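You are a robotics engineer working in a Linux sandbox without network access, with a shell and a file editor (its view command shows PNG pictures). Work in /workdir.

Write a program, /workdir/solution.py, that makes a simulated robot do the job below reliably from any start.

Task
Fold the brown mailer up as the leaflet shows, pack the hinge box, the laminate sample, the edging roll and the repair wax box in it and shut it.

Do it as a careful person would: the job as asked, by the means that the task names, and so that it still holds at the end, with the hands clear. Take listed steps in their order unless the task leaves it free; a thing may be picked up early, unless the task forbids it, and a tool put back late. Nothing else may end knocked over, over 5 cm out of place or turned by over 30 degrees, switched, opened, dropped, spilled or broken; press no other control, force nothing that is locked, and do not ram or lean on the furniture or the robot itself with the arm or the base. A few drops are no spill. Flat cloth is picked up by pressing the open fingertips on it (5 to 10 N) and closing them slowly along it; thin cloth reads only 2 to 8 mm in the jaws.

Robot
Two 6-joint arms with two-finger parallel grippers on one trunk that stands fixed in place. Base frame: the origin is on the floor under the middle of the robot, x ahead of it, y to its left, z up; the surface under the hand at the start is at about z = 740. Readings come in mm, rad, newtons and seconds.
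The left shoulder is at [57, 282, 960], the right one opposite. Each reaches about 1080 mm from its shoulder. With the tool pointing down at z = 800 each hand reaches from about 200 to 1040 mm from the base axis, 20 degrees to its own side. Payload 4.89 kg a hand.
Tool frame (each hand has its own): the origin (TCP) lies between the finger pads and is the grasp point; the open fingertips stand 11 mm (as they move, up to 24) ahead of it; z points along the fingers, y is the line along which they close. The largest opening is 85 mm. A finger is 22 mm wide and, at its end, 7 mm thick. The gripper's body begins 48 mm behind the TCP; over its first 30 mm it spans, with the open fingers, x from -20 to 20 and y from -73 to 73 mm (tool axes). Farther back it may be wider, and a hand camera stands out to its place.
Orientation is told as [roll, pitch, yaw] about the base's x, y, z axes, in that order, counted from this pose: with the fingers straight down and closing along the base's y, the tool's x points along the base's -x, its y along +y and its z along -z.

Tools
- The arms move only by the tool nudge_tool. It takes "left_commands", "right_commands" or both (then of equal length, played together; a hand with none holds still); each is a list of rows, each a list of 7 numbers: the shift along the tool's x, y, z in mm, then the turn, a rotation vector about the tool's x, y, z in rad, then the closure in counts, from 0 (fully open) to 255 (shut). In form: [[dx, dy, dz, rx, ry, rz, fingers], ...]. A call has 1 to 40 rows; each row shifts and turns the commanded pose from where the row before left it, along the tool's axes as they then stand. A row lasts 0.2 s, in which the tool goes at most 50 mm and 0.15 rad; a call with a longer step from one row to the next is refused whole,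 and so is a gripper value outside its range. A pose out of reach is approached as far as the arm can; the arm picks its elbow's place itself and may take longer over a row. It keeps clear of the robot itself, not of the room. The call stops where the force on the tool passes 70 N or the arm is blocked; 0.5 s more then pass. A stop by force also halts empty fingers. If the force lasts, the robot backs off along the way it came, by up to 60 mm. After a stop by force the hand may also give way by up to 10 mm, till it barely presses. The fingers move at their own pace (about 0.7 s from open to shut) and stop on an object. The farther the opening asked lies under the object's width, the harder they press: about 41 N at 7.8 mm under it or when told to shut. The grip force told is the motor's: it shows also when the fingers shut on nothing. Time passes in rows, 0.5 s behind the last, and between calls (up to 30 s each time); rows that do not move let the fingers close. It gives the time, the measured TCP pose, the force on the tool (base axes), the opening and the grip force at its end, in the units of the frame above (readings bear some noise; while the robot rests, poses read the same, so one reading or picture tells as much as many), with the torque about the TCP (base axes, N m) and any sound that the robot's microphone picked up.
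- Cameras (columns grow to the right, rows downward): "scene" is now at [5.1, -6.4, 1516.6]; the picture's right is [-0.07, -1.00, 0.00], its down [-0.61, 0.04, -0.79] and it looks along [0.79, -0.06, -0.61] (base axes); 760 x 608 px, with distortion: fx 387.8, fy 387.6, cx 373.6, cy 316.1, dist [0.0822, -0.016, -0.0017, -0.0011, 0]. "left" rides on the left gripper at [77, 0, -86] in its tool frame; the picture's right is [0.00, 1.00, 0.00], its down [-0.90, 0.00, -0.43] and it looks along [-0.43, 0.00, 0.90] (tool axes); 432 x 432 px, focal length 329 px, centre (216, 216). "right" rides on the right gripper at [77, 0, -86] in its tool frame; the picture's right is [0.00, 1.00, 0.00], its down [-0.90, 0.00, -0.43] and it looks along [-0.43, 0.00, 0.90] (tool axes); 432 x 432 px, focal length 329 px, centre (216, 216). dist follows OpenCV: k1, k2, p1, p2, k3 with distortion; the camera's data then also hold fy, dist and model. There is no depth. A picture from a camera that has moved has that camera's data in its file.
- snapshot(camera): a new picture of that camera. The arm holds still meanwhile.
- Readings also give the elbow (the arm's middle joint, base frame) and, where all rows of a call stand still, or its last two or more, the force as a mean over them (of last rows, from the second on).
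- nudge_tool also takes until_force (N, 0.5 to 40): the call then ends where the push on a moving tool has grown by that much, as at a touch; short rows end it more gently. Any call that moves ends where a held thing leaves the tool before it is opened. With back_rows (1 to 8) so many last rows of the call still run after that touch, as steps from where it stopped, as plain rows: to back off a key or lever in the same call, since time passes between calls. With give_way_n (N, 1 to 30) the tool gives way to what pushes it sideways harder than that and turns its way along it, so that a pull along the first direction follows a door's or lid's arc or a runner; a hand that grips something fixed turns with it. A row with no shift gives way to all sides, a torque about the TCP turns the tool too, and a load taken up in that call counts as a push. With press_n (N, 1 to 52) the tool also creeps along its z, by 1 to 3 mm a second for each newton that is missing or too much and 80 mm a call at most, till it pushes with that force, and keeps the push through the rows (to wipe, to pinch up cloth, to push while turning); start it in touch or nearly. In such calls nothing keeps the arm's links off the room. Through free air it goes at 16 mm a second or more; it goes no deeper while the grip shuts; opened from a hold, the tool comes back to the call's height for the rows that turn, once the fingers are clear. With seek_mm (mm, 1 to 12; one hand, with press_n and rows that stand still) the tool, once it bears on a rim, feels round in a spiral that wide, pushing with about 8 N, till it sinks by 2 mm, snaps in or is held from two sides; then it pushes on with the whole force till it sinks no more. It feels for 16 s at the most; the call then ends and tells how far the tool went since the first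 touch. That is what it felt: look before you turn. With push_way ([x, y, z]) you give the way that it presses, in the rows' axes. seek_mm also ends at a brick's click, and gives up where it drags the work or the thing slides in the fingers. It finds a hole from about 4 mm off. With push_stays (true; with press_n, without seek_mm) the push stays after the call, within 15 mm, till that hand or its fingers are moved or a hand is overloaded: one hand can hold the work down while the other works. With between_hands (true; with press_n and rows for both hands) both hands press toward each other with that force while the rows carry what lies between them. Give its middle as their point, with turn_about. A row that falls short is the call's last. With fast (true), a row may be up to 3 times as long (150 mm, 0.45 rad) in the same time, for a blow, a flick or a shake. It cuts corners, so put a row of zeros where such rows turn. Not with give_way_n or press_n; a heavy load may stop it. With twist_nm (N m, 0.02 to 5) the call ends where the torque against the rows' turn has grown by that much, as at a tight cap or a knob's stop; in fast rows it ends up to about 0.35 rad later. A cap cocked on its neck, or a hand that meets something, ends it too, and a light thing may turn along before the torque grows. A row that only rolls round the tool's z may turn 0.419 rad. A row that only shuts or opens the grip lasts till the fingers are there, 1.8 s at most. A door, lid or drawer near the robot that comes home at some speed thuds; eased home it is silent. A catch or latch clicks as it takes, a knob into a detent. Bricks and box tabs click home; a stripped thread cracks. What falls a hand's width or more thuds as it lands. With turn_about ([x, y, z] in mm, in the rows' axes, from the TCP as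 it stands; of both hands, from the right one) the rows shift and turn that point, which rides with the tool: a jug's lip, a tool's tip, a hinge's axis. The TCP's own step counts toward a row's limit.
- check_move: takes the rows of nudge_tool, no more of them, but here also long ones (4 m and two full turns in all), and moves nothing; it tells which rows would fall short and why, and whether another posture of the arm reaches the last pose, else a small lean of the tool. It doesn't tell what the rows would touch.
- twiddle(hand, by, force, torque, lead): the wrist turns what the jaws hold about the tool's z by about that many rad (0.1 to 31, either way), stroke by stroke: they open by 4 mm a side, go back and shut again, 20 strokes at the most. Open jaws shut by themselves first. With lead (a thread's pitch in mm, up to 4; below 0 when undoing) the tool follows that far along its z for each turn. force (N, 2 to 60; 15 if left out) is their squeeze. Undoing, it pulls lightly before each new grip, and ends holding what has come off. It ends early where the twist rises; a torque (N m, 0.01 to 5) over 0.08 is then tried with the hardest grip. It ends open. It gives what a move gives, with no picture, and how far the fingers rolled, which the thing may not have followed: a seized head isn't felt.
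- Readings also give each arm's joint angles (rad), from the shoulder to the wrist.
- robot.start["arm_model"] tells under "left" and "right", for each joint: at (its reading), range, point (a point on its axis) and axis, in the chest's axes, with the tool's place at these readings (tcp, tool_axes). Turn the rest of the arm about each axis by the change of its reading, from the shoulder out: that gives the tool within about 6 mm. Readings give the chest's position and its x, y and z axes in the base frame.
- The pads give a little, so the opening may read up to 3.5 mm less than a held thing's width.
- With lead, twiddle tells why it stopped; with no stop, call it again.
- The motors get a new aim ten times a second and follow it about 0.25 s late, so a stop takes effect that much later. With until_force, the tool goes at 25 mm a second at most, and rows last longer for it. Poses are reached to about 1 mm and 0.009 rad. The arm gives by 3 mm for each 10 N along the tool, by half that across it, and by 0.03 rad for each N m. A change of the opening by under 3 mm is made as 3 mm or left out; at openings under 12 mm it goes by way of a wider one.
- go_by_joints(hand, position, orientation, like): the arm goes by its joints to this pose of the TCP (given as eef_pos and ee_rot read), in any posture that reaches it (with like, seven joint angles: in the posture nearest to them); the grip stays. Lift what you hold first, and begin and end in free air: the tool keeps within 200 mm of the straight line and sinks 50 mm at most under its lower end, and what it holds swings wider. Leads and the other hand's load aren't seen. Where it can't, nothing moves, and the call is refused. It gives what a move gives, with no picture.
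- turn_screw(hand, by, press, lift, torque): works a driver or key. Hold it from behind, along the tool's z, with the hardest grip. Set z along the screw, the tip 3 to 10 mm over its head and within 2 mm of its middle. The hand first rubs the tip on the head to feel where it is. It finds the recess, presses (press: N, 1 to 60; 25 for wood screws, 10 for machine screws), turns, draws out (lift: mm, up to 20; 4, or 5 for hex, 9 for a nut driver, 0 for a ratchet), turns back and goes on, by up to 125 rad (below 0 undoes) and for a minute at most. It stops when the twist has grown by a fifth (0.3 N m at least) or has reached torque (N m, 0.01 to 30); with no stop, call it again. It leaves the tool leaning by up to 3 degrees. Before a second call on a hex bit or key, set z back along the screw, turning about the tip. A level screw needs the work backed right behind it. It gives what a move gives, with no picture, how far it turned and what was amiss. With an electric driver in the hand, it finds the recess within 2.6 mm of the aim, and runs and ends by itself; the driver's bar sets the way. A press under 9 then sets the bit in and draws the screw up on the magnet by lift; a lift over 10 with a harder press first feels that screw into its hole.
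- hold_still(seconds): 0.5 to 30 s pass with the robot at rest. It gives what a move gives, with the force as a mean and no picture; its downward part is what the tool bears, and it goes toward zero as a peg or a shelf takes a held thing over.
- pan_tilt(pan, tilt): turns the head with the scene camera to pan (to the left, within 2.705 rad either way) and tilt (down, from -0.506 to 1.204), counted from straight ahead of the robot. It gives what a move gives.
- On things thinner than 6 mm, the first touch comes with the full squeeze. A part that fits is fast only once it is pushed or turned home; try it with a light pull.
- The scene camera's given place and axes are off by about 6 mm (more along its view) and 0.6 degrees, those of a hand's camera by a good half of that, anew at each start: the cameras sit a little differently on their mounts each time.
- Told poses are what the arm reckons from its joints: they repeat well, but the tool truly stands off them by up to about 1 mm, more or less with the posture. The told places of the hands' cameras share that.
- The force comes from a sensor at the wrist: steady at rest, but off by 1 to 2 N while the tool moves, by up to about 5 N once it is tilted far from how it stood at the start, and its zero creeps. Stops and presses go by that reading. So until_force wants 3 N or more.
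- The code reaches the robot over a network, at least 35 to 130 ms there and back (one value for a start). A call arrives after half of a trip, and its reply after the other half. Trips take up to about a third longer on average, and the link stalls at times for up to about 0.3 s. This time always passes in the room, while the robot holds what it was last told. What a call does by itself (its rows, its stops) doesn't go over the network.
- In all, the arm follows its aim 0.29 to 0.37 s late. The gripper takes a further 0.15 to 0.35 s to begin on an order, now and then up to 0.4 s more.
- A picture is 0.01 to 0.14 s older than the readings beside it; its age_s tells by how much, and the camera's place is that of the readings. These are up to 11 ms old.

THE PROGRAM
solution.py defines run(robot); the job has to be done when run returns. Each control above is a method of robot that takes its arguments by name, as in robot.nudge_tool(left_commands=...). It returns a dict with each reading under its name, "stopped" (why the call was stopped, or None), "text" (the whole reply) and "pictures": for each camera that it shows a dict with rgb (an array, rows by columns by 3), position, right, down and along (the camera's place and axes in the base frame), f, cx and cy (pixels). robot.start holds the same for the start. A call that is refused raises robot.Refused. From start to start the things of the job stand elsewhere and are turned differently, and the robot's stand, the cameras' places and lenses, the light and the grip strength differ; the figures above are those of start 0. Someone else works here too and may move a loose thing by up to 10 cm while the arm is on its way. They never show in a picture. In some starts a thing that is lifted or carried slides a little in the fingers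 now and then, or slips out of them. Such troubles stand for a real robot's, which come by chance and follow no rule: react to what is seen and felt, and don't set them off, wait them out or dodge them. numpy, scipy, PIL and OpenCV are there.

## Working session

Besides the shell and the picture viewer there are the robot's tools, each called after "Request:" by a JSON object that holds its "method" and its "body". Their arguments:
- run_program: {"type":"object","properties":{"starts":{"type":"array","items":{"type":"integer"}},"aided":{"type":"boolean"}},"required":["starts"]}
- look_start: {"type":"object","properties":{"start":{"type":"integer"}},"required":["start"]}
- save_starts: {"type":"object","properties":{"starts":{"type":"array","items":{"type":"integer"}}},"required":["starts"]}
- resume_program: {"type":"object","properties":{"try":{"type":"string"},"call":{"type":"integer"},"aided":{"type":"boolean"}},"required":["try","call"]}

Start 0 reads:
t: 0.0
left_eef_pos: [615.4, 273.2, 985.9]
left_ee_rot: [0.0, 0.003, -0.002]
left_wrist_force: [0.0, 0.0, 0.0]
left_wrist_torque: [0.0, 0.0, 0.0]
left_finger_gap: 85.2
left_grip_force: 0.0
left_joint angles: [0.023, 0.227, 0.0, 1.726, 1.95, 1.571, 0.021]
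left_elbow: [155.0, 411.0, 1374.0]
right_eef_pos: [663.1, -283.8, 1036.6]
right_ee_rot: [0.0, 0.0, 0.0]
right_wrist_force: [0.0, 0.0, 0.0]
right_wrist_torque: [0.0, 0.0, 0.0]
right_finger_gap: 85.2
right_grip_force: 0.1
right_joint angles: [0.003, 0.29, 0.0, 1.508, 1.799, 1.571, 0.003]
right_elbow: [182.0, -413.0, 1367.1]
chest position: [-0.1, 0.1, 960.1]
chest axes: [[1.0, 0.0, 0.0], [0.0, 1.0, 0.0], [0.0, 0.0, 1.0]]
head pan, tilt: [-0.07, 0.653]
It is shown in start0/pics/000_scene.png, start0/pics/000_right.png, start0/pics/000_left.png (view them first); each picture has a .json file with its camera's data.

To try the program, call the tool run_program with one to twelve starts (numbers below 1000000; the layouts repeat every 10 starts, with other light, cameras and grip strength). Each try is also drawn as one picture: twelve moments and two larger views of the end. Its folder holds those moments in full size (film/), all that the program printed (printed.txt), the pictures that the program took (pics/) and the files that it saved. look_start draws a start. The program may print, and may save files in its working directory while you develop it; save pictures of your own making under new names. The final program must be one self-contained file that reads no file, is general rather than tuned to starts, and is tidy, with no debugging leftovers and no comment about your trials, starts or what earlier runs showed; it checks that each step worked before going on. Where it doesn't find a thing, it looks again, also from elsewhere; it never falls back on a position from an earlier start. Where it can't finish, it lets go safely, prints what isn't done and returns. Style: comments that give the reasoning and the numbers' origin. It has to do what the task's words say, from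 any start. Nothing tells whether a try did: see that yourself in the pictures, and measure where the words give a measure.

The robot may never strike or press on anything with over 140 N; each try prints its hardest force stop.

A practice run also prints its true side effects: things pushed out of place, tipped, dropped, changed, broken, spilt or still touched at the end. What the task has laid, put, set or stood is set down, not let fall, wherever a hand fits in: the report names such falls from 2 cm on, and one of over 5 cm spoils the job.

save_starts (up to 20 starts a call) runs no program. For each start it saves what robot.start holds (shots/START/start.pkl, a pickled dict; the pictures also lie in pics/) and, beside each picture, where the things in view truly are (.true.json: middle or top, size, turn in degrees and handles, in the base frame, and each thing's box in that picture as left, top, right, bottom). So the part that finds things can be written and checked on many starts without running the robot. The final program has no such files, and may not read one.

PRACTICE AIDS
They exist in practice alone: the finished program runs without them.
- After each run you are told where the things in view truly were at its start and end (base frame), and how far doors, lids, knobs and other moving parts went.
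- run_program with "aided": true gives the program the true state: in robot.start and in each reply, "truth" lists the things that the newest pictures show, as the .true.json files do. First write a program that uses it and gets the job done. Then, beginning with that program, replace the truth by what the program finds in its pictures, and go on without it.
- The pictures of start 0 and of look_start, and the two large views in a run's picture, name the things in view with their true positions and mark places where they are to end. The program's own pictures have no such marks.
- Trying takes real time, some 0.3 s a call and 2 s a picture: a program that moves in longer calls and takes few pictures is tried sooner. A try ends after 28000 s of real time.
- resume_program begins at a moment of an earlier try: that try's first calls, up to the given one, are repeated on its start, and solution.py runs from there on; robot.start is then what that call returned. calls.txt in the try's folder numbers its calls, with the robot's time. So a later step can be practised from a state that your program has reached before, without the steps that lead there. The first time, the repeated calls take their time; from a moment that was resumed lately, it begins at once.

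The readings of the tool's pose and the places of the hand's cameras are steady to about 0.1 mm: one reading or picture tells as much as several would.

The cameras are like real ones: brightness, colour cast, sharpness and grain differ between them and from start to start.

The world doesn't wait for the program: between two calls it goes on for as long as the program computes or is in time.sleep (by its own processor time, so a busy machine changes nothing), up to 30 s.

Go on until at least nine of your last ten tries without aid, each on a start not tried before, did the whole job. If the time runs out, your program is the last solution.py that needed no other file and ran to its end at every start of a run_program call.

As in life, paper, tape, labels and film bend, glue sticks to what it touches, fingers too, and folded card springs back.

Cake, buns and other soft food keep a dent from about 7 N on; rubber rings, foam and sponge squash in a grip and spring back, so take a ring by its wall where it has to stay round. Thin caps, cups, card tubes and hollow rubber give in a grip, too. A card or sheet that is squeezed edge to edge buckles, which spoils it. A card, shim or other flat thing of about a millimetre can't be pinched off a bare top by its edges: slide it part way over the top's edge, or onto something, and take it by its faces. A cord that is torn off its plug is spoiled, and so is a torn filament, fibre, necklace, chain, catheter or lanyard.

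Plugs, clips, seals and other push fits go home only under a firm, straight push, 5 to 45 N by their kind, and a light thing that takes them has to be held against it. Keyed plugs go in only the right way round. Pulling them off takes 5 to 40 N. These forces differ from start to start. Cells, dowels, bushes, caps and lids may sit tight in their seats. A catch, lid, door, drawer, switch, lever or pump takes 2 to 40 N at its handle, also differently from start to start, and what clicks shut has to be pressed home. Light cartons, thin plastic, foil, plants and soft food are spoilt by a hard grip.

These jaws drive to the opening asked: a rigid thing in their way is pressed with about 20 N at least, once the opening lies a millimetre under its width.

```bash
cd /workdir; ls -laR . | head -50; cat start0/pics/*.json; nproc; free -g; python3 -c "import cv2, scipy, numpy; print(cv2.__version__, scipy.__version__, numpy.__version__)"; pip list 2>/dev/null | head -100
```

```text
.:
total 16
drwxr-xr-x  4 agent agent 4096 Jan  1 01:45 .
drwxr-xr-x 22 root  root  4096 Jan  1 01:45 ..
drwxr-xr-x  2 agent agent 4096 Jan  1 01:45 pics
drwxr-xr-x  3 agent agent 4096 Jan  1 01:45 start0

./pics:
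total 8
drwxr-xr-x 2 agent agent 4096 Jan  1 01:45 .
drwxr-xr-x 4 agent agent 4096 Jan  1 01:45 ..

./start0:
total 12
drwxr-xr-x 3 agent agent 4096 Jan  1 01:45 .
drwxr-xr-x 4 agent agent 4096 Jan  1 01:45 ..
drwxr-xr-x 2 agent agent 4096 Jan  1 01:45 pics

./start0/pics:
total 1080
drwxr-xr-x 2 agent agent   4096 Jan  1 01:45 .
drwxr-xr-x 3 agent agent   4096 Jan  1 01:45 ..
-rw-r--r-- 1 agent agent    195 Jan  1  1970 000_left.json
-rw-r--r-- 1 agent agent 226036 Jan  1  1970 000_left.png
-rw-r--r-- 1 agent agent    196 Jan  1  1970 000_right.json
-rw-r--r-- 1 agent agent 220425 Jan  1  1970 000_right.png
-rw-r--r-- 1 agent agent    273 Jan  1  1970 000_scene.json
-rw-r--r-- 1 agent agent 632505 Jan  1  1970 000_scene.png
{"position": [538.8, 274.4, 1073.1], "right": [0.0014, 1.0, -0.0013], "down": [0.9039, -0.0007, 0.4279], "along": [0.4279, -0.0018, -0.9039], "f": 328.8, "cx": 216.0, "cy": 216.0, "age_s": 0.043}{"position": [586.3, -285.2, 1122.0], "right": [-0.0001, 1.0, -0.0003], "down": [0.9024, 0.0002, 0.4309], "along": [0.4309, -0.0003, -0.9024], "f": 328.8, "cx": 216.0, "cy": 216.0, "age_s": 0.047}{"position": [5.1, -6.4, 1516.6], "right": [-0.0703, -0.9975, 0.0], "down": [-0.6056, 0.0427, -0.7946], "along": [0.7927, -0.0558, -0.6071], "f": 387.8, "cx": 373.6, "cy": 316.1, "fy": 387.6, "dist": [0.0822, -0.016, -0.0017, -0.0011, 0], "model": "radial", "age_s": 0.029}2
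               total        used        free      shared  buff/cache   available
Mem:               3           0           3           0           0           3
Swap:              0           0           0
4.12.0 1.16.1 2.3.5
```

View /workdir/start0/pics/000_scene.png

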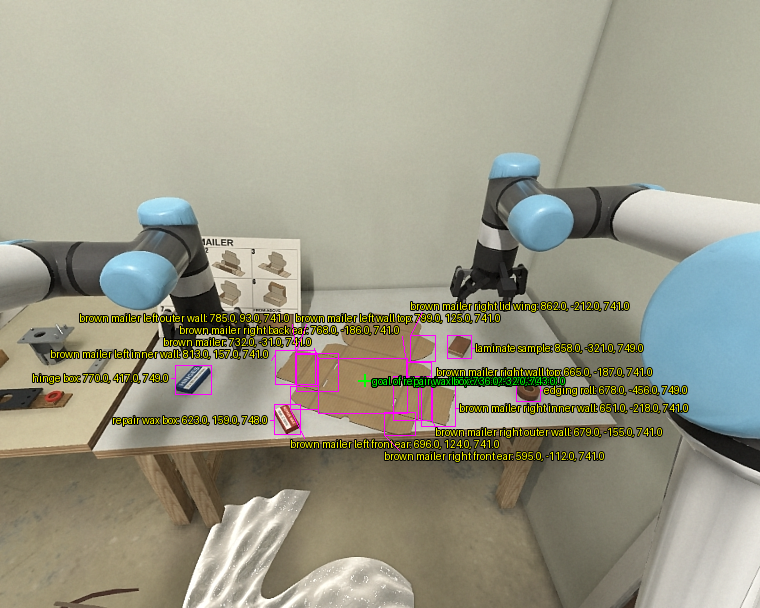

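View /workdir/start0/pics/000_right.png

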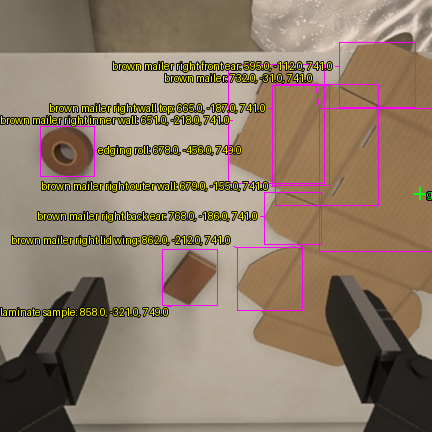

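View /workdir/start0/pics/000_left.png

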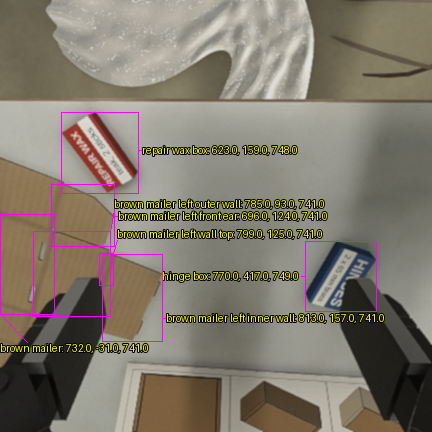

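Request:
{"method": "save_starts", "body": {"starts": [0,1,2,3,4,5,6,7,8,9,10,11,12,13,14,15,16,17,18,19]}}

```text
shots/0: start.pkl, pics/000_scene.true.json, pics/000_right.true.json, pics/000_left.true.json
shots/1: start.pkl, pics/000_scene.true.json, pics/000_right.true.json, pics/000_left.true.json
shots/2: start.pkl, pics/000_scene.true.json, pics/000_right.true.json, pics/000_left.true.json
shots/3: start.pkl, pics/000_scene.true.json, pics/000_right.true.json, pics/000_left.true.json
shots/4: start.pkl, pics/000_scene.true.json, pics/000_right.true.json, pics/000_left.true.json
shots/5: start.pkl, pics/000_scene.true.json, pics/000_right.true.json, pics/000_left.true.json
shots/6: start.pkl, pics/000_scene.true.json, pics/000_right.true.json, pics/000_left.true.json
shots/7: start.pkl, pics/000_scene.true.json, pics/000_right.true.json, pics/000_left.true.json
shots/8: start.pkl, pics/000_scene.true.json, pics/000_right.true.json, pics/000_left.true.json
shots/9: start.pkl, pics/000_scene.true.json, pics/000_right.true.json, pics/000_left.true.json
shots/10: start.pkl, pics/000_scene.true.json, pics/000_right.true.json, pics/000_left.true.json
shots/11: start.pkl, pics/000_scene.true.json, pics/000_right.true.json, pics/000_left.true.json
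shots/12: start.pkl, pics/000_scene.true.json, pics/000_right.true.json, pics/000_left.true.json
shots/13: start.pkl, pics/000_scene.true.json, pics/000_right.true.json, pics/000_left.true.json
shots/14: start.pkl, pics/000_scene.true.json, pics/000_right.true.json, pics/000_left.true.json
shots/15: start.pkl, pics/000_scene.true.json, pics/000_right.true.json, pics/000_left.true.json
shots/16: start.pkl, pics/000_scene.true.json, pics/000_right.true.json, pics/000_left.true.json
shots/17: start.pkl, pics/000_scene.true.json, pics/000_right.true.json, pics/000_left.true.json
shots/18: start.pkl, pics/000_scene.true.json, pics/000_right.true.json, pics/000_left.true.json
shots/19: start.pkl, pics/000_scene.true.json, pics/000_right.true.json, pics/000_left.true.json
```

```bash
cd /workdir; ls -R shots/0; cat shots/0/pics/000_scene.true.json; python3 -c "
import pickle
d=pickle.load(open('shots/0/start.pkl','rb'))
for k,v in d.items():
    if k=='pictures':
        for c,p in v.items(): print(c,{a:(b if a!='rgb' else b.shape) for a,b in p.items()})
    else: print(k,':',v)
"
```

```text
shots/0:
pics
start.pkl

shots/0/pics:
000_left.json
000_left.png
000_left.true.json
000_right.json
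000_right.png
000_right.true.json
000_scene.json
000_scene.png
000_scene.true.json
{"time_s": 0.0, "things": [{"name": "brown mailer", "centre": [732.0, -31.0, 741.0], "size": [206.0, 128.0, 3.0], "yaw": -113.0, "tilt": 0, "foot_top_z": [740.0, 743.0], "box": [318, 358, 407, 413]}, {"name": "hinge box", "centre": [770.0, 417.0, 749.0], "size": [80.0, 45.0, 18.0], "yaw": -20.0, "tilt": 0, "foot_top_z": [740.0, 758.0], "box": [175, 365, 211, 394]}, {"name": "brown mailer inside", "top": [736.0, -32.0, 743.0], "size": [162.0, 101.0], "yaw": -113.0}, {"name": "laminate sample", "centre": [858.0, -321.0, 749.0], "size": [70.0, 45.0, 18.0], "yaw": 146.0, "tilt": 0, "foot_top_z": [740.0, 758.0], "box": [447, 335, 471, 358]}, {"name": "edging roll", "centre": [678.0, -456.0, 749.0], "size": [54.0, 54.0, 19.0], "yaw": -45.0, "tilt": 0, "foot_top_z": [740.0, 759.0], "box": [516, 381, 540, 401]}, {"name": "repair wax box", "centre": [623.0, 159.0, 748.0], "size": [70.0, 35.0, 17.0], "yaw": -150.0, "tilt": 0, "foot_top_z": [740.0, 757.0], "box": [274, 404, 300, 434]}, {"name": "brown mailer left front ear", "centre": [696.0, 124.0, 741.0], "handles": [[709.0, 144.0, 741.0]], "moves": "turns", "axis": [0.92, -0.4, 0.0], "pivot": [683.0, 99.0, 741.0], "now": -0.0, "shut_open": [90.0, 0.0], "box": [290, 386, 318, 409]}, {"name": "brown mailer right inner wall", "centre": [651.0, -218.0, 741.0], "handles": [[642.0, -240.0, 741.0]], "moves": "turns", "axis": [-0.92, 0.4, 0.0], "pivot": [664.0, -190.0, 741.0], "now": 0.0, "shut_open": [90.0, 0.0], "box": [421, 384, 455, 426]}, {"name": "brown mailer right wall top", "centre": [665.0, -187.0, 741.0], "moves": "turns", "axis": [-0.92, 0.4, 0.0], "pivot": [666.0, -184.0, 741.0], "now": 0.0, "shut_open": [90.0, 0.0], "box": [418, 383, 432, 420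]}, {"name": "brown mailer right outer wall", "centre": [679.0, -155.0, 741.0], "moves": "turns", "axis": [-0.92, 0.4, 0.0], "pivot": [691.0, -126.0, 741.0], "now": 0.0, "shut_open": [90.0, 0.0], "box": [393, 376, 431, 420]}, {"name": "brown mailer right back ear", "centre": [768.0, -186.0, 741.0], "handles": [[755.0, -206.0, 741.0]], "moves": "turns", "axis": [-0.92, 0.4, 0.0], "pivot": [781.0, -161.0, 741.0], "now": 0.0, "shut_open": [90.0, 0.0], "box": [406, 362, 431, 381]}, {"name": "brown mailer left inner wall", "centre": [813.0, 157.0, 741.0], "handles": [[822.0, 178.0, 741.0]], "moves": "turns", "axis": [0.92, -0.4, 0.0], "pivot": [801.0, 128.0, 741.0], "now": 0.0, "shut_open": [90.0, 0.0], "box": [275, 350, 315, 384]}, {"name": "brown mailer left wall top", "centre": [799.0, 125.0, 741.0], "moves": "turns", "axis": [0.92, -0.4, 0.0], "pivot": [798.0, 122.0, 741.0], "now": 0.0, "shut_open": [90.0, 0.0], "box": [295, 354, 317, 384]}, {"name": "brown mailer left outer wall", "centre": [785.0, 93.0, 741.0], "moves": "turns", "axis": [0.92, -0.4, 0.0], "pivot": [773.0, 64.0, 741.0], "now": 0.0, "shut_open": [90.0, 0.0], "box": [296, 353, 338, 391]}, {"name": "brown mailer right front ear", "centre": [595.0, -112.0, 741.0], "handles": [[589.0, -135.0, 741.0]], "moves": "turns", "axis": [-0.92, 0.4, 0.0], "pivot": [604.0, -85.0, 741.0], "now": -0.0, "shut_open": [90.0, 0.0], "box": [384, 412, 415, 435]}, {"name": "brown mailer right lid wing", "centre": [862.0, -212.0, 741.0], "handles": [[865.0, -238.0, 741.0]], "moves": "turns", "axis": [-0.92, 0.4, 0.0], "pivot": [868.0, -190.0, 741.0], "now": 0.0, "shut_open": [90.0, 0.0], "box": [410, 335, 435, 361]}]}stopped : None
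text : t: 0.0
left_eef_pos: [615.4, 273.2, 985.9]
left_ee_rot: [0.0, 0.003, -0.002]
left_wrist_force: [0.0, 0.0, 0.0]
left_wrist_torque: [0.0, 0.0, 0.0]
left_finger_gap: 85.2
left_grip_force: 0.0
left_joint angles: [0.023, 0.227, 0.0, 1.726, 1.95, 1.571, 0.021]
left_elbow: [155.0, 411.0, 1374.0]
right_eef_pos: [663.1, -283.8, 1036.6]
right_ee_rot: [0.0, 0.0, 0.0]
right_wrist_force: [0.0, 0.0, 0.0]
right_wrist_torque: [0.0, 0.0, 0.0]
right_finger_gap: 85.2
right_grip_force: 0.1
right_joint angles: [0.003, 0.29, 0.0, 1.508, 1.799, 1.571, 0.003]
right_elbow: [182.0, -413.0, 1367.1]
chest position: [-0.1, 0.1, 960.1]
chest axes: [[1.0, 0.0, 0.0], [0.0, 1.0, 0.0], [0.0, 0.0, 1.0]]
head pan, tilt: [-0.07, 0.653]
t : 0.0
left_eef_pos : [615.4, 273.2, 985.9]
left_ee_rot : [0.0, 0.003, -0.002]
left_wrist_force : [0.0, 0.0, 0.0]
left_wrist_torque : [0.0, 0.0, 0.0]
left_finger_gap : 85.2
left_grip_force : 0.0
left_joint angles : [0.023, 0.227, 0.0, 1.726, 1.95, 1.571, 0.021]
left_elbow : [155.0, 411.0, 1374.0]
right_eef_pos : [663.1, -283.8, 1036.6]
right_ee_rot : [0.0, 0.0, 0.0]
right_wrist_force : [0.0, 0.0, 0.0]
right_wrist_torque : [0.0, 0.0, 0.0]
right_finger_gap : 85.2
right_grip_force : 0.1
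right_joint angles : [0.003, 0.29, 0.0, 1.508, 1.799, 1.571, 0.003]
right_elbow : [182.0, -413.0, 1367.1]
chest position : [-0.1, 0.1, 960.1]
chest axes : [[1.0, 0.0, 0.0], [0.0, 1.0, 0.0], [0.0, 0.0, 1.0]]
head pan, tilt : [-0.07, 0.653]
scene {'position': array([   5.1,   -6.4, 1516.6]), 'right': array([-0.0703, -0.9975,  0.    ]), 'down': array([-0.6056,  0.0427, -0.7946]), 'along': array([ 0.7927, -0.0558, -0.6071]), 'f': 387.8, 'cx': 373.6, 'cy': 316.1, 'fy': 387.6, 'dist': array([ 0.0822, -0.016 , -0.0017, -0.0011,  0.    ]), 'model': 'radial', 'age_s': 0.029, 'rgb': (608, 760, 3)}
right {'position': array([ 586.3, -285.2, 1122. ]), 'right': array([-1.e-04,  1.e+00, -3.e-04]), 'down': array([9.024e-01, 2.000e-04, 4.309e-01]), 'along': array([ 4.309e-01, -3.000e-04, -9.024e-01]), 'f': 328.8, 'cx': 216.0, 'cy': 216.0, 'age_s': 0.047, 'rgb': (432, 432, 3)}
left {'position': array([ 538.8,  274.4, 1073.1]), 'right': array([ 0.0014,  1.    , -0.0013]), 'down': array([ 9.039e-01, -7.000e-04,  4.279e-01]), 'along': array([ 0.4279, -0.0018, -0.9039]), 'f': 328.8, 'cx': 216.0, 'cy': 216.0, 'age_s': 0.043, 'rgb': (432, 432, 3)}
arm_model : {'left': {'at': [0.02269, 0.22689, 0.0, 1.72526, 1.94901, 1.5701, 0.02129], 'range': [[-2.96706, 2.96706], [-1.65806, 1.95477], [0.0, 0.0], [0.03491, 2.86234], [-1.15192, 4.76475], [-2.96706, 2.96706], [-3.05433, 3.05433]], 'point': [[60.0, 420.0, 0.0], [56.9, 282.0, 0.0], [56.9, 282.0, 0.0], [155.4, 410.8, 414.1], [519.2, 402.6, 268.2], [516.3, 275.6, 268.2], [615.9, 273.3, 167.9]], 'axis': [[0.0, 0.0, -1.0], [0.0227, 0.9997, 0.0], [0.0, 0.0, 0.0], [0.0227, 0.9997, 0.0], [-0.0227, -0.9997, 0.0], [0.9997, -0.0227, -0.0032], [0.0032, 0.0007, 1.0]], 'slides': [False, False, False, False, False, False, False], 'tcp': [615.5, 273.2, 25.8], 'tool_axes':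 [[-1.0, 0.0013, 0.0032], [0.0013, 1.0, -0.0007], [-0.0032, -0.0007, -1.0]]}, 'right': {'at': [0.00384, 0.29025, 0.0, 1.50849, 1.79926, 1.57097, 0.00332], 'range': [[-2.96706, 2.96706], [-1.65806, 1.95477], [0.0, 0.0], [0.03491, 2.86234], [-1.15192, 4.76475], [-2.96706, 2.96706], [-3.05433, 3.05433]], 'point': [[60.0, -420.0, 0.0], [59.5, -282.0, 0.0], [59.5, -282.0, 0.0], [181.6, -412.5, 407.2], [563.5, -411.1, 318.6], [563.0, -284.1, 318.6], [663.0, -283.7, 218.6]], 'axis': [[0.0, 0.0, 1.0], [-0.0038, 1.0, 0.0], [0.0, 0.0, 0.0], [-0.0038, 1.0, 0.0], [0.0038, -1.0, 0.0], [-1.0, -0.0038, -0.0004], [0.0004, -0.0001, -1.0]], 'slides': [False, False, False, False, False, False, False], 'tcp': [663.1, -283.7, 76.6], 'tool_axes': [[-1.0, -0.0005, -0.0004], [-0.0005, 1.0, -0.0001], [0.0004, -0.0001, -1.0]]}}
```

```bash
cd /workdir; python3 -c "
import pickle,cv2,numpy as np
ims=[]
for s in range(12):
    d=pickle.load(open(f'shots/{s}/start.pkl','rb'))
    im=d['pictures']['scene']['rgb'][:,:,::-1].copy()
    cv2.putText(im,str(s),(10,40),0,1.2,(0,0,255),2)
    ims.append(im)
cv2.imwrite('/tmp/a.png',np.vstack([np.hstack(ims[0:2]),np.hstack(ims[2:4])]))
cv2.imwrite('/tmp/b.png',np.vstack([np.hstack(ims[4:6]),np.hstack(ims[6:8])]))
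cv2.imwrite('/tmp/c.png',np.vstack([np.hstack(ims[8:10]),np.hstack(ims[10:12])]))
"
```

```text
(no output)
```

View /tmp/a.png

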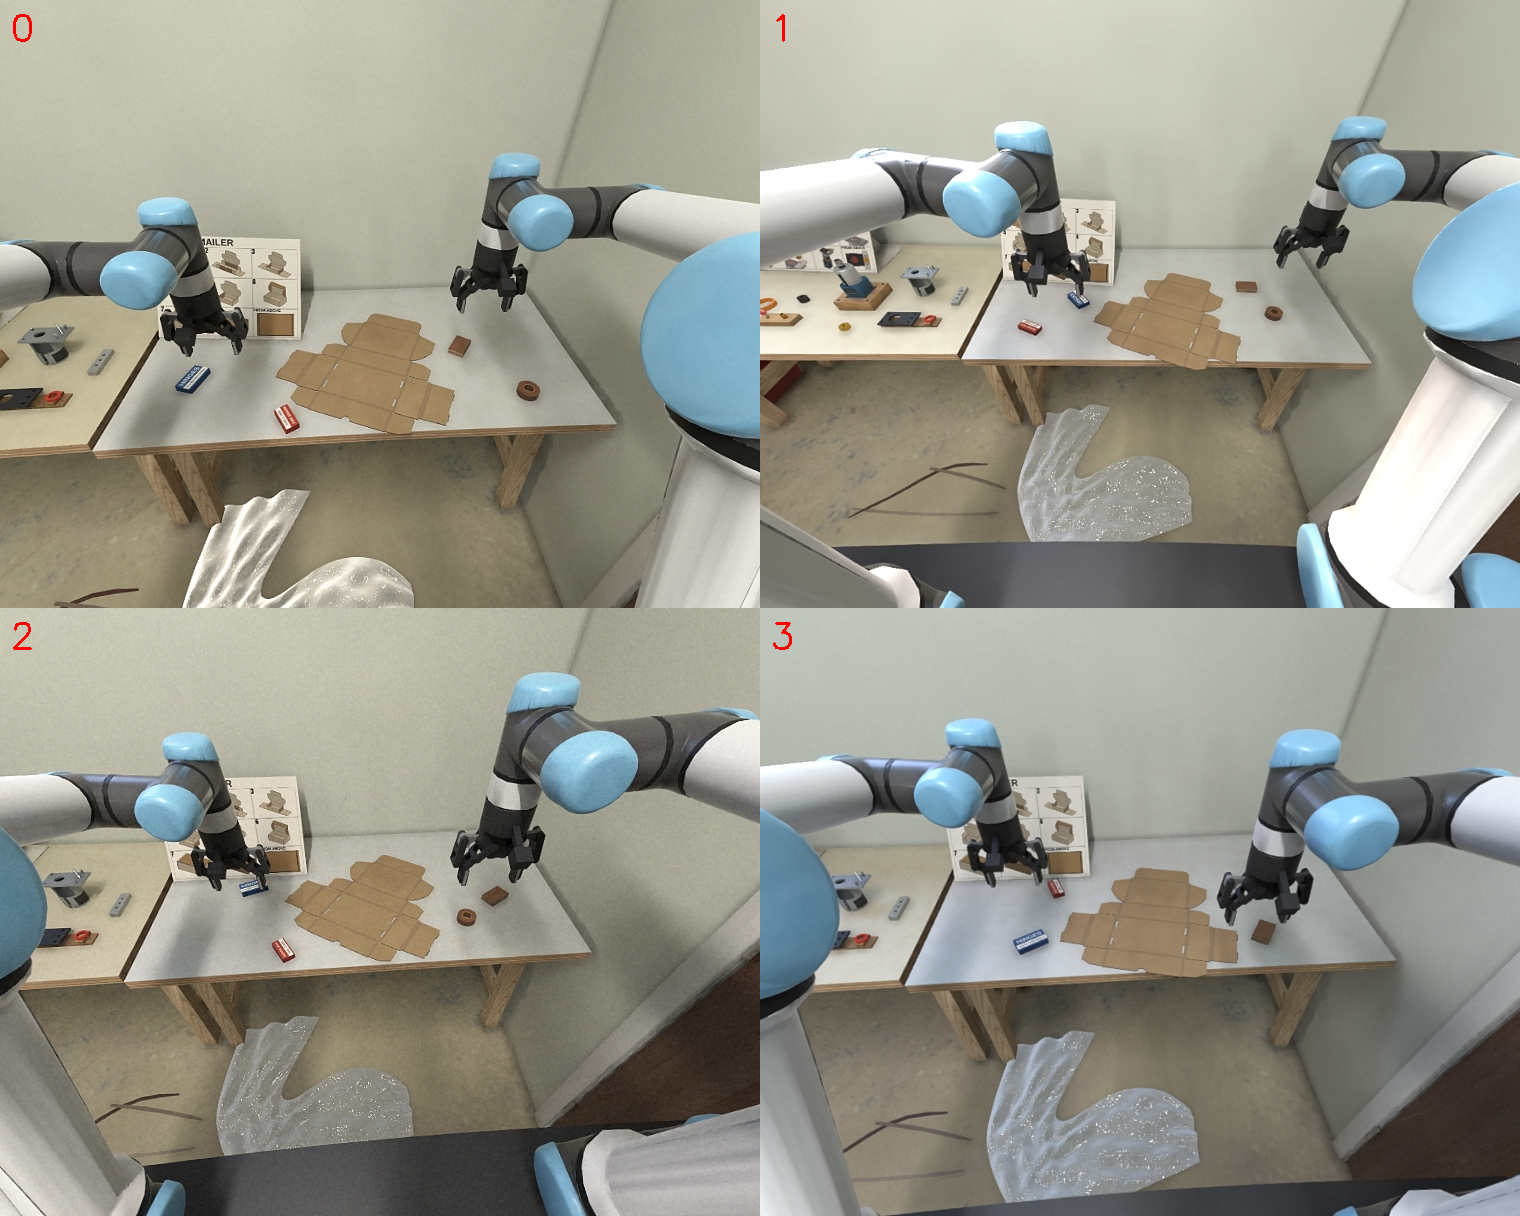

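View /tmp/b.png

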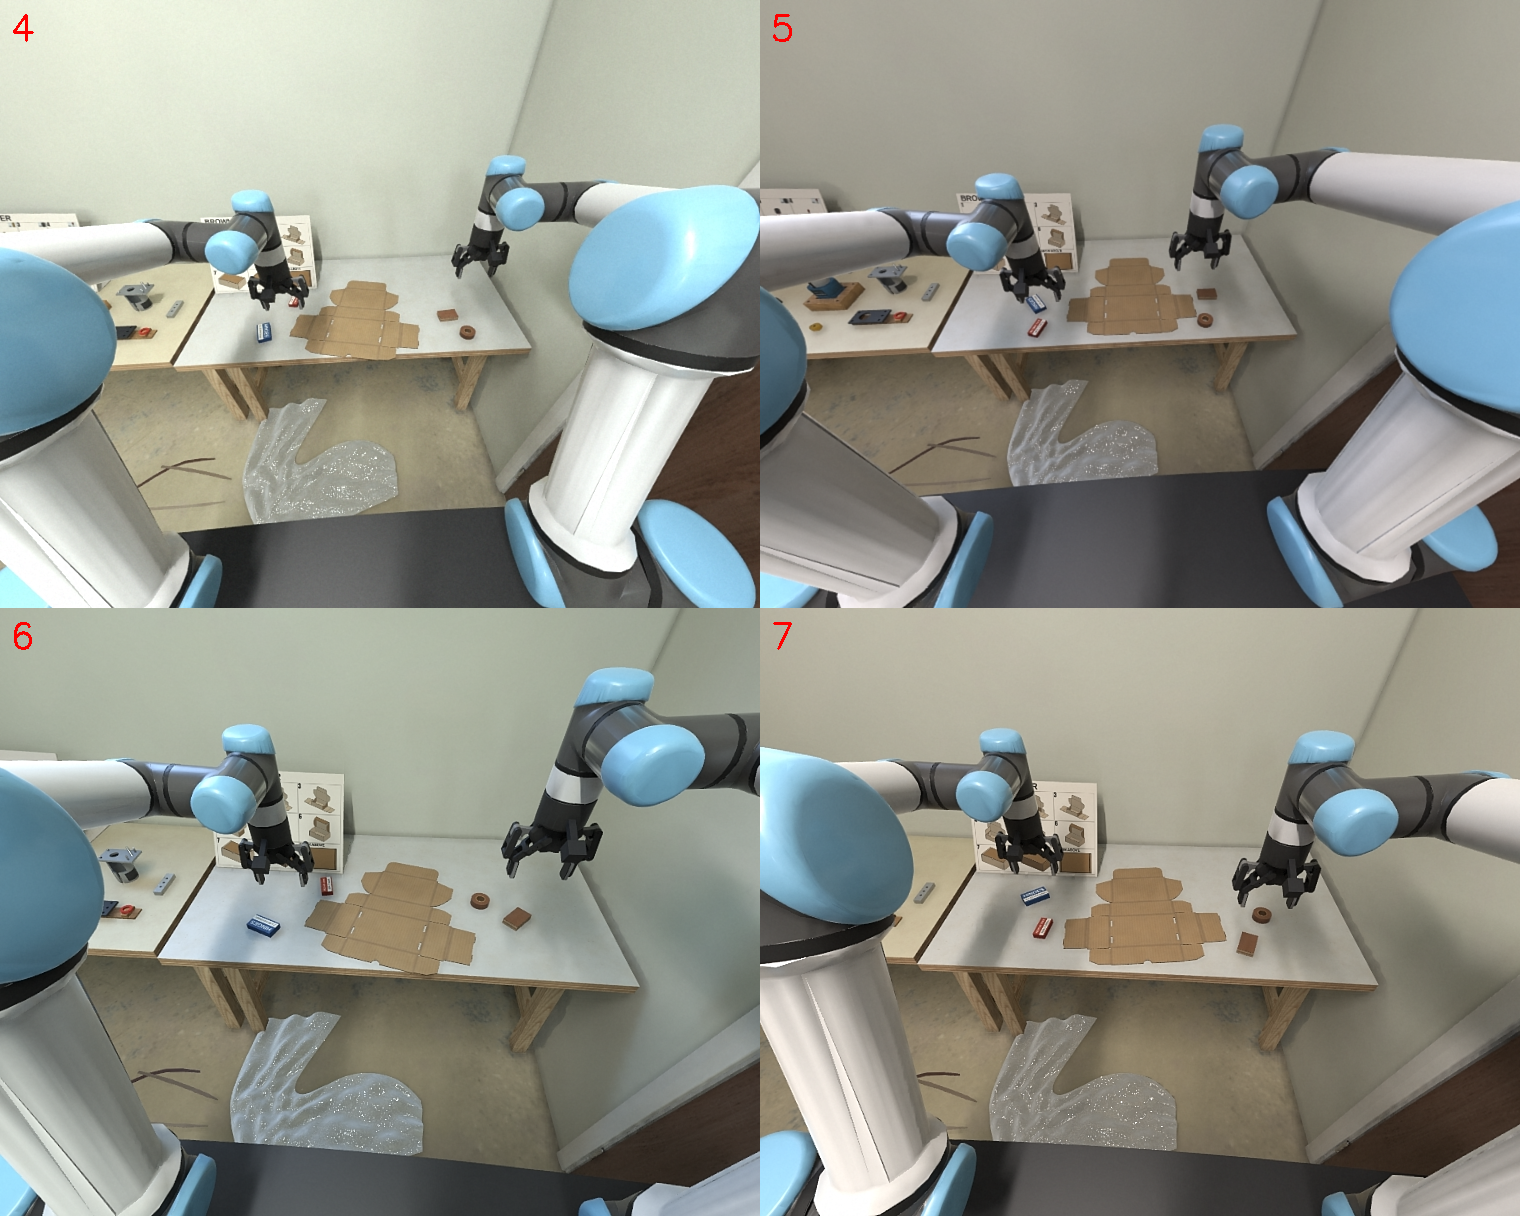

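View /tmp/c.png

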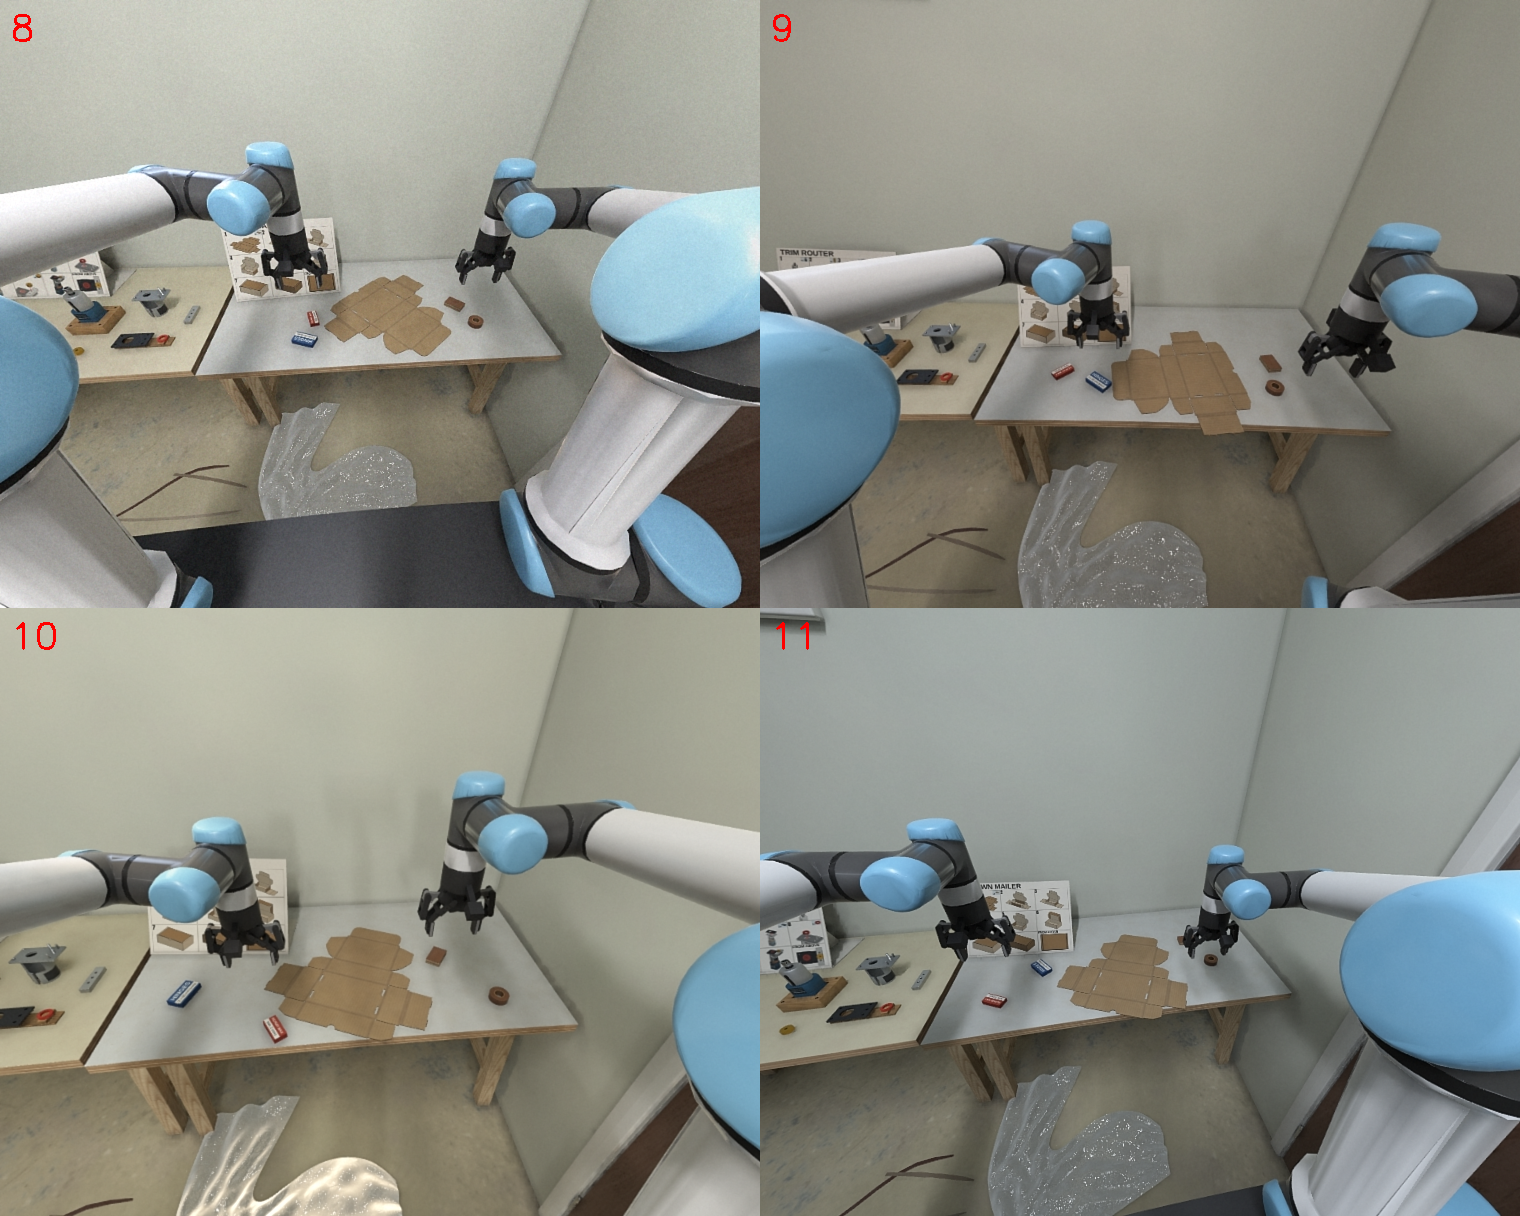

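```bash
cd /workdir; python3 -c "
import json,glob,pickle
for s in range(20):
    th={}
    for c in ['scene','left','right']:
        for t in json.load(open(f'shots/{s}/pics/000_{c}.true.json'))['things']: th[t['name']]=t
    d=pickle.load(open(f'shots/{s}/start.pkl','rb'))
    print(s, d['left_eef_pos'],d['right_eef_pos'],d['chest position'])
    if s<10 or s==10:
      for n,t in th.items():
        if 'moves' not in t: print('   ',n,t.get('centre',t.get('top')),t['size'],t['yaw'])
    else:
      print('    ',th['brown mailer']['centre'],th['brown mailer']['size'],th['brown mailer']['yaw'])
"
```

```text
0 [615.4, 273.2, 985.9] [663.1, -283.8, 1036.6] [-0.1, 0.1, 960.1]
    brown mailer [732.0, -31.0, 741.0] [206.0, 128.0, 3.0] -113.0
    hinge box [770.0, 417.0, 749.0] [80.0, 45.0, 18.0] -20.0
    brown mailer inside [736.0, -32.0, 743.0] [162.0, 101.0] -113.0
    laminate sample [858.0, -321.0, 749.0] [70.0, 45.0, 18.0] 146.0
    edging roll [678.0, -456.0, 749.0] [54.0, 54.0, 19.0] -45.0
    repair wax box [623.0, 159.0, 748.0] [70.0, 35.0, 17.0] -150.0
1 [533.8, 170.9, 1077.7] [685.1, -396.0, 1046.8] [0.2, 0.1, 960.0]
    brown mailer [753.0, -91.0, 741.0] [206.0, 128.0, 3.0] -112.0
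    hinge box [892.0, 211.0, 749.0] [80.0, 45.0, 18.0] 38.0
    brown mailer inside [757.0, -93.0, 743.0] [162.0, 101.0] -112.0
    laminate sample [969.0, -405.0, 749.0] [70.0, 45.0, 18.0] -93.0
    edging roll [825.0, -462.0, 749.0] [54.0, 54.0, 19.0] -170.0
    repair wax box [750.0, 348.0, 748.0] [70.0, 35.0, 17.0] 64.0
2 [640.5, 243.4, 979.8] [499.6, -254.2, 1081.4] [-0.1, -0.0, 960.4]
    brown mailer [762.0, -21.0, 741.0] [206.0, 128.0, 3.0] -123.0
    hinge box [907.0, 308.0, 749.0] [80.0, 45.0, 18.0] -68.0
    brown mailer inside [766.0, -23.0, 743.0] [162.0, 101.0] -123.0
    laminate sample [806.0, -443.0, 749.0] [70.0, 45.0, 18.0] -57.0
    edging roll [721.0, -332.0, 749.0] [54.0, 54.0, 19.0] -97.0
    repair wax box [638.0, 191.0, 748.0] [70.0, 35.0, 17.0] 31.0
3 [680.1, 214.6, 999.2] [504.7, -242.9, 1025.4] [0.2, 0.1, 960.0]
    brown mailer [749.0, -76.0, 741.0] [206.0, 128.0, 3.0] -103.0
    hinge box [742.0, 239.0, 749.0] [80.0, 45.0, 18.0] -61.0
    brown mailer inside [753.0, -77.0, 743.0] [162.0, 101.0] -103.0
    laminate sample [735.0, -385.0, 749.0] [70.0, 45.0, 18.0] -33.0
    edging roll [958.0, -440.0, 749.0] [54.0, 54.0, 19.0] 101.0
    repair wax box [966.0, 193.0, 748.0] [70.0, 35.0, 17.0] 21.0
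4 [617.3, 213.6, 988.1] [686.9, -338.2, 1019.6] [-0.2, -0.1, 960.1]
    brown mailer [745.0, 28.0, 741.0] [206.0, 128.0, 3.0] -101.0
    hinge box [750.0, 361.0, 749.0] [80.0, 45.0, 18.0] -165.0
    brown mailer inside [749.0, 28.0, 743.0] [162.0, 101.0] -101.0
    laminate sample [797.0, -330.0, 749.0] [70.0, 45.0, 18.0] -84.0
    edging roll [701.0, -380.0, 749.0] [54.0, 54.0, 19.0] 41.0
    repair wax box [930.0, 274.0, 748.0] [70.0, 35.0, 17.0] 171.0
5 [555.6, 221.2, 979.0] [590.1, -194.2, 1039.8] [-0.0, -0.0, 960.2]
    brown mailer [734.0, -28.0, 741.0] [206.0, 128.0, 3.0] -91.0
    hinge box [767.0, 327.0, 749.0] [80.0, 45.0, 18.0] 34.0
    brown mailer inside [738.0, -28.0, 743.0] [162.0, 101.0] -91.0
    laminate sample [781.0, -321.0, 749.0] [70.0, 45.0, 18.0] -92.0
    edging roll [647.0, -285.0, 749.0] [54.0, 54.0, 19.0] 45.0
    repair wax box [648.0, 302.0, 748.0] [70.0, 35.0, 17.0] -20.0
6 [620.0, 261.4, 986.8] [570.3, -246.6, 1073.7] [-0.0, 0.0, 960.0]
    brown mailer [717.0, 27.0, 741.0] [206.0, 128.0, 3.0] -103.0
    hinge box [700.0, 378.0, 749.0] [80.0, 45.0, 18.0] 67.0
    brown mailer inside [721.0, 26.0, 743.0] [162.0, 101.0] -103.0
    laminate sample [778.0, -335.0, 749.0] [70.0, 45.0, 18.0] 136.0
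    edging roll [846.0, -241.0, 749.0] [54.0, 54.0, 19.0] 57.0
    repair wax box [884.0, 230.0, 748.0] [70.0, 35.0, 17.0] 13.0
7 [690.4, 286.4, 982.5] [549.6, -228.8, 1028.5] [-0.1, -0.3, 960.0]
    brown mailer [734.0, 18.0, 741.0] [206.0, 128.0, 3.0] -83.0
    hinge box [859.0, 376.0, 749.0] [80.0, 45.0, 18.0] -54.0
    brown mailer inside [738.0, 19.0, 743.0] [162.0, 101.0] -83.0
    laminate sample [687.0, -276.0, 749.0] [70.0, 45.0, 18.0] 160.0
    edging roll [808.0, -338.0, 749.0] [54.0, 54.0, 19.0] 38.0
    repair wax box [718.0, 317.0, 748.0] [70.0, 35.0, 17.0] -7.0
8 [588.5, 142.2, 1074.0] [643.7, -350.5, 1022.7] [-0.1, 0.2, 960.0]
    brown mailer [877.0, -80.0, 741.0] [206.0, 128.0, 3.0] 132.0
    hinge box [694.0, 195.0, 749.0] [80.0, 45.0, 18.0] 69.0
    brown mailer inside [874.0, -83.0, 743.0] [162.0, 101.0] 132.0
    laminate sample [847.0, -392.0, 749.0] [70.0, 45.0, 18.0] -133.0
    edging roll [740.0, -442.0, 749.0] [54.0, 54.0, 19.0] 10.0
    repair wax box [801.0, 174.0, 748.0] [70.0, 35.0, 17.0] 15.0
9 [589.2, 89.5, 1028.8] [481.6, -407.9, 1061.0] [-0.1, -0.0, 960.0]
    brown mailer [774.0, -227.0, 741.0] [206.0, 128.0, 3.0] 7.0
    hinge box [718.0, 123.0, 749.0] [80.0, 45.0, 18.0] -128.0
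    brown mailer inside [773.0, -223.0, 743.0] [162.0, 101.0] 7.0
    laminate sample [825.0, -482.0, 749.0] [70.0, 45.0, 18.0] 9.0
    edging roll [711.0, -457.0, 749.0] [54.0, 54.0, 19.0] -171.0
    repair wax box [764.0, 251.0, 748.0] [70.0, 35.0, 17.0] 131.0
10 [607.6, 172.0, 998.4] [581.6, -247.2, 1072.7] [0.0, 0.1, 960.0]
    brown mailer [732.0, -31.0, 741.0] [206.0, 128.0, 3.0] -113.0
    hinge box [770.0, 417.0, 749.0] [80.0, 45.0, 18.0] -20.0
    brown mailer inside [736.0, -32.0, 743.0] [162.0, 101.0] -113.0
    laminate sample [858.0, -321.0, 749.0] [70.0, 45.0, 18.0] 146.0
    edging roll [678.0, -456.0, 749.0] [54.0, 54.0, 19.0] -45.0
    repair wax box [623.0, 159.0, 748.0] [70.0, 35.0, 17.0] -150.0
11 [587.0, 245.1, 1079.5] [592.9, -321.1, 1000.6] [-0.1, -0.0, 960.2]
     [753.0, -91.0, 741.0] [206.0, 128.0, 3.0] -112.0
12 [720.1, 244.5, 972.6] [517.7, -214.9, 1015.3] [-0.1, 0.0, 960.2]
     [762.0, -21.0, 741.0] [206.0, 128.0, 3.0] -123.0
13 [542.8, 141.7, 1060.1] [581.5, -379.5, 1081.5] [0.2, -0.0, 959.9]
     [749.0, -76.0, 741.0] [206.0, 128.0, 3.0] -103.0
14 [539.5, 287.4, 1037.4] [698.3, -292.3, 978.5] [0.1, -0.1, 960.0]
     [745.0, 28.0, 741.0] [206.0, 128.0, 3.0] -101.0
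15 [644.5, 333.7, 1005.0] [713.1, -287.6, 1002.0] [0.1, 0.2, 960.0]
     [734.0, -28.0, 741.0] [206.0, 128.0, 3.0] -91.0
16 [552.8, 219.8, 1048.6] [585.4, -203.5, 1074.7] [-0.0, -0.1, 960.0]
     [717.0, 27.0, 741.0] [206.0, 128.0, 3.0] -103.0
17 [554.6, 297.2, 1060.8] [572.4, -215.3, 1051.0] [-0.0, 0.1, 960.0]
     [734.0, 18.0, 741.0] [206.0, 128.0, 3.0] -83.0
18 [669.4, 209.9, 1000.4] [638.2, -415.4, 1025.9] [0.2, -0.1, 960.0]
     [877.0, -80.0, 741.0] [206.0, 128.0, 3.0] 132.0
19 [552.2, 94.2, 1002.6] [496.5, -349.0, 973.0] [0.1, 0.1, 960.0]
     [774.0, -227.0, 741.0] [206.0, 128.0, 3.0] 7.0
```

```bash
mkdir -p /workdir/dev; cd /workdir; cat > dev/lib0.py <<'EOF'
import numpy as np, cv2, json, pickle, math
from scipy.spatial.transform import Rotation as Rot
R0 = np.diag([-1.0, 1.0, -1.0])
def rpy2R(rpy): return Rot.from_euler('xyz', rpy).as_matrix() @ R0
def R2rpy(R): return Rot.from_matrix(R @ R0.T).as_euler('xyz')
class Rig:
    def __init__(s, robot):
        s.r = robot; s.last = robot.start
        s.grip = {'left':0,'right':0}
    def pose(s,h): return np.array(s.last[h+'_eef_pos'],float), rpy2R(s.last[h+'_ee_rot'])
    def rows(s,h,p,R,g=None,step=45,turn=0.14):
        p0,Ra = s.pose(h)
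        if g is not None: s.grip[h]=g
        rv = Rot.from_matrix(Ra.T@R).as_rotvec()
        n = max(1,int(np.ceil(max(np.linalg.norm(p-p0)/step, np.linalg.norm(rv)/turn))))
        out=[]; Rc=Ra
        for i in range(n):
            out.append([*(Rc.T@(p-p0)/n), *(rv/n), s.grip[h]])
            Rc = Rc@Rot.from_rotvec(rv/n).as_matrix()
        return [[float(x) for x in r[:6]]+[int(r[6])] for r in out]
    def go(s,h,p,R,g=None,step=45,**kw):
        s.last = s.r.nudge_tool(**{h+'_commands': s.rows(h,np.array(p,float),R,g,step)}, **kw)
        return s.last
EOF
cat dev/lib0.py > solution.py; cat >> solution.py <<'EOF'
def run(robot):
    g=Rig(robot)
    r=g.go('left',[800,340,960],rpy2R([0,-1.2,0]))
    print(r['text']); print(r.keys(), r['pictures'].keys())
    r=robot.snapshot(camera='left'); print(r['text']); print(r.keys())
    r=g.go('left',[900,400,900],rpy2R([0,-1.4,0]))
    robot.snapshot(camera='left')
    r=g.go('left',[900,280,900],rpy2R([0,-1.4,0]))
    robot.snapshot(camera='left')
    r=g.go('left',[600,400,1000],rpy2R([0,0,0]))
    r=g.go('right',[650,-30,1100],rpy2R([0,0.44,0]))
    robot.snapshot(camera='right')
    r=g.go('right',[650,-160,900],rpy2R([0,0.44,0]))
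    robot.snapshot(camera='right')
    r=g.go('right',[800,-130,900],rpy2R([0,0.44,0]))
    robot.snapshot(camera='right')
    r=g.go('right',[650,-330,800],rpy2R([0.9,0,0]))
    robot.snapshot(camera='right')
    robot.snapshot(camera='scene')
    print(json.dumps(r.get('truth'),indent=0)[:3000])
EOF
```

```text
(no output)
```

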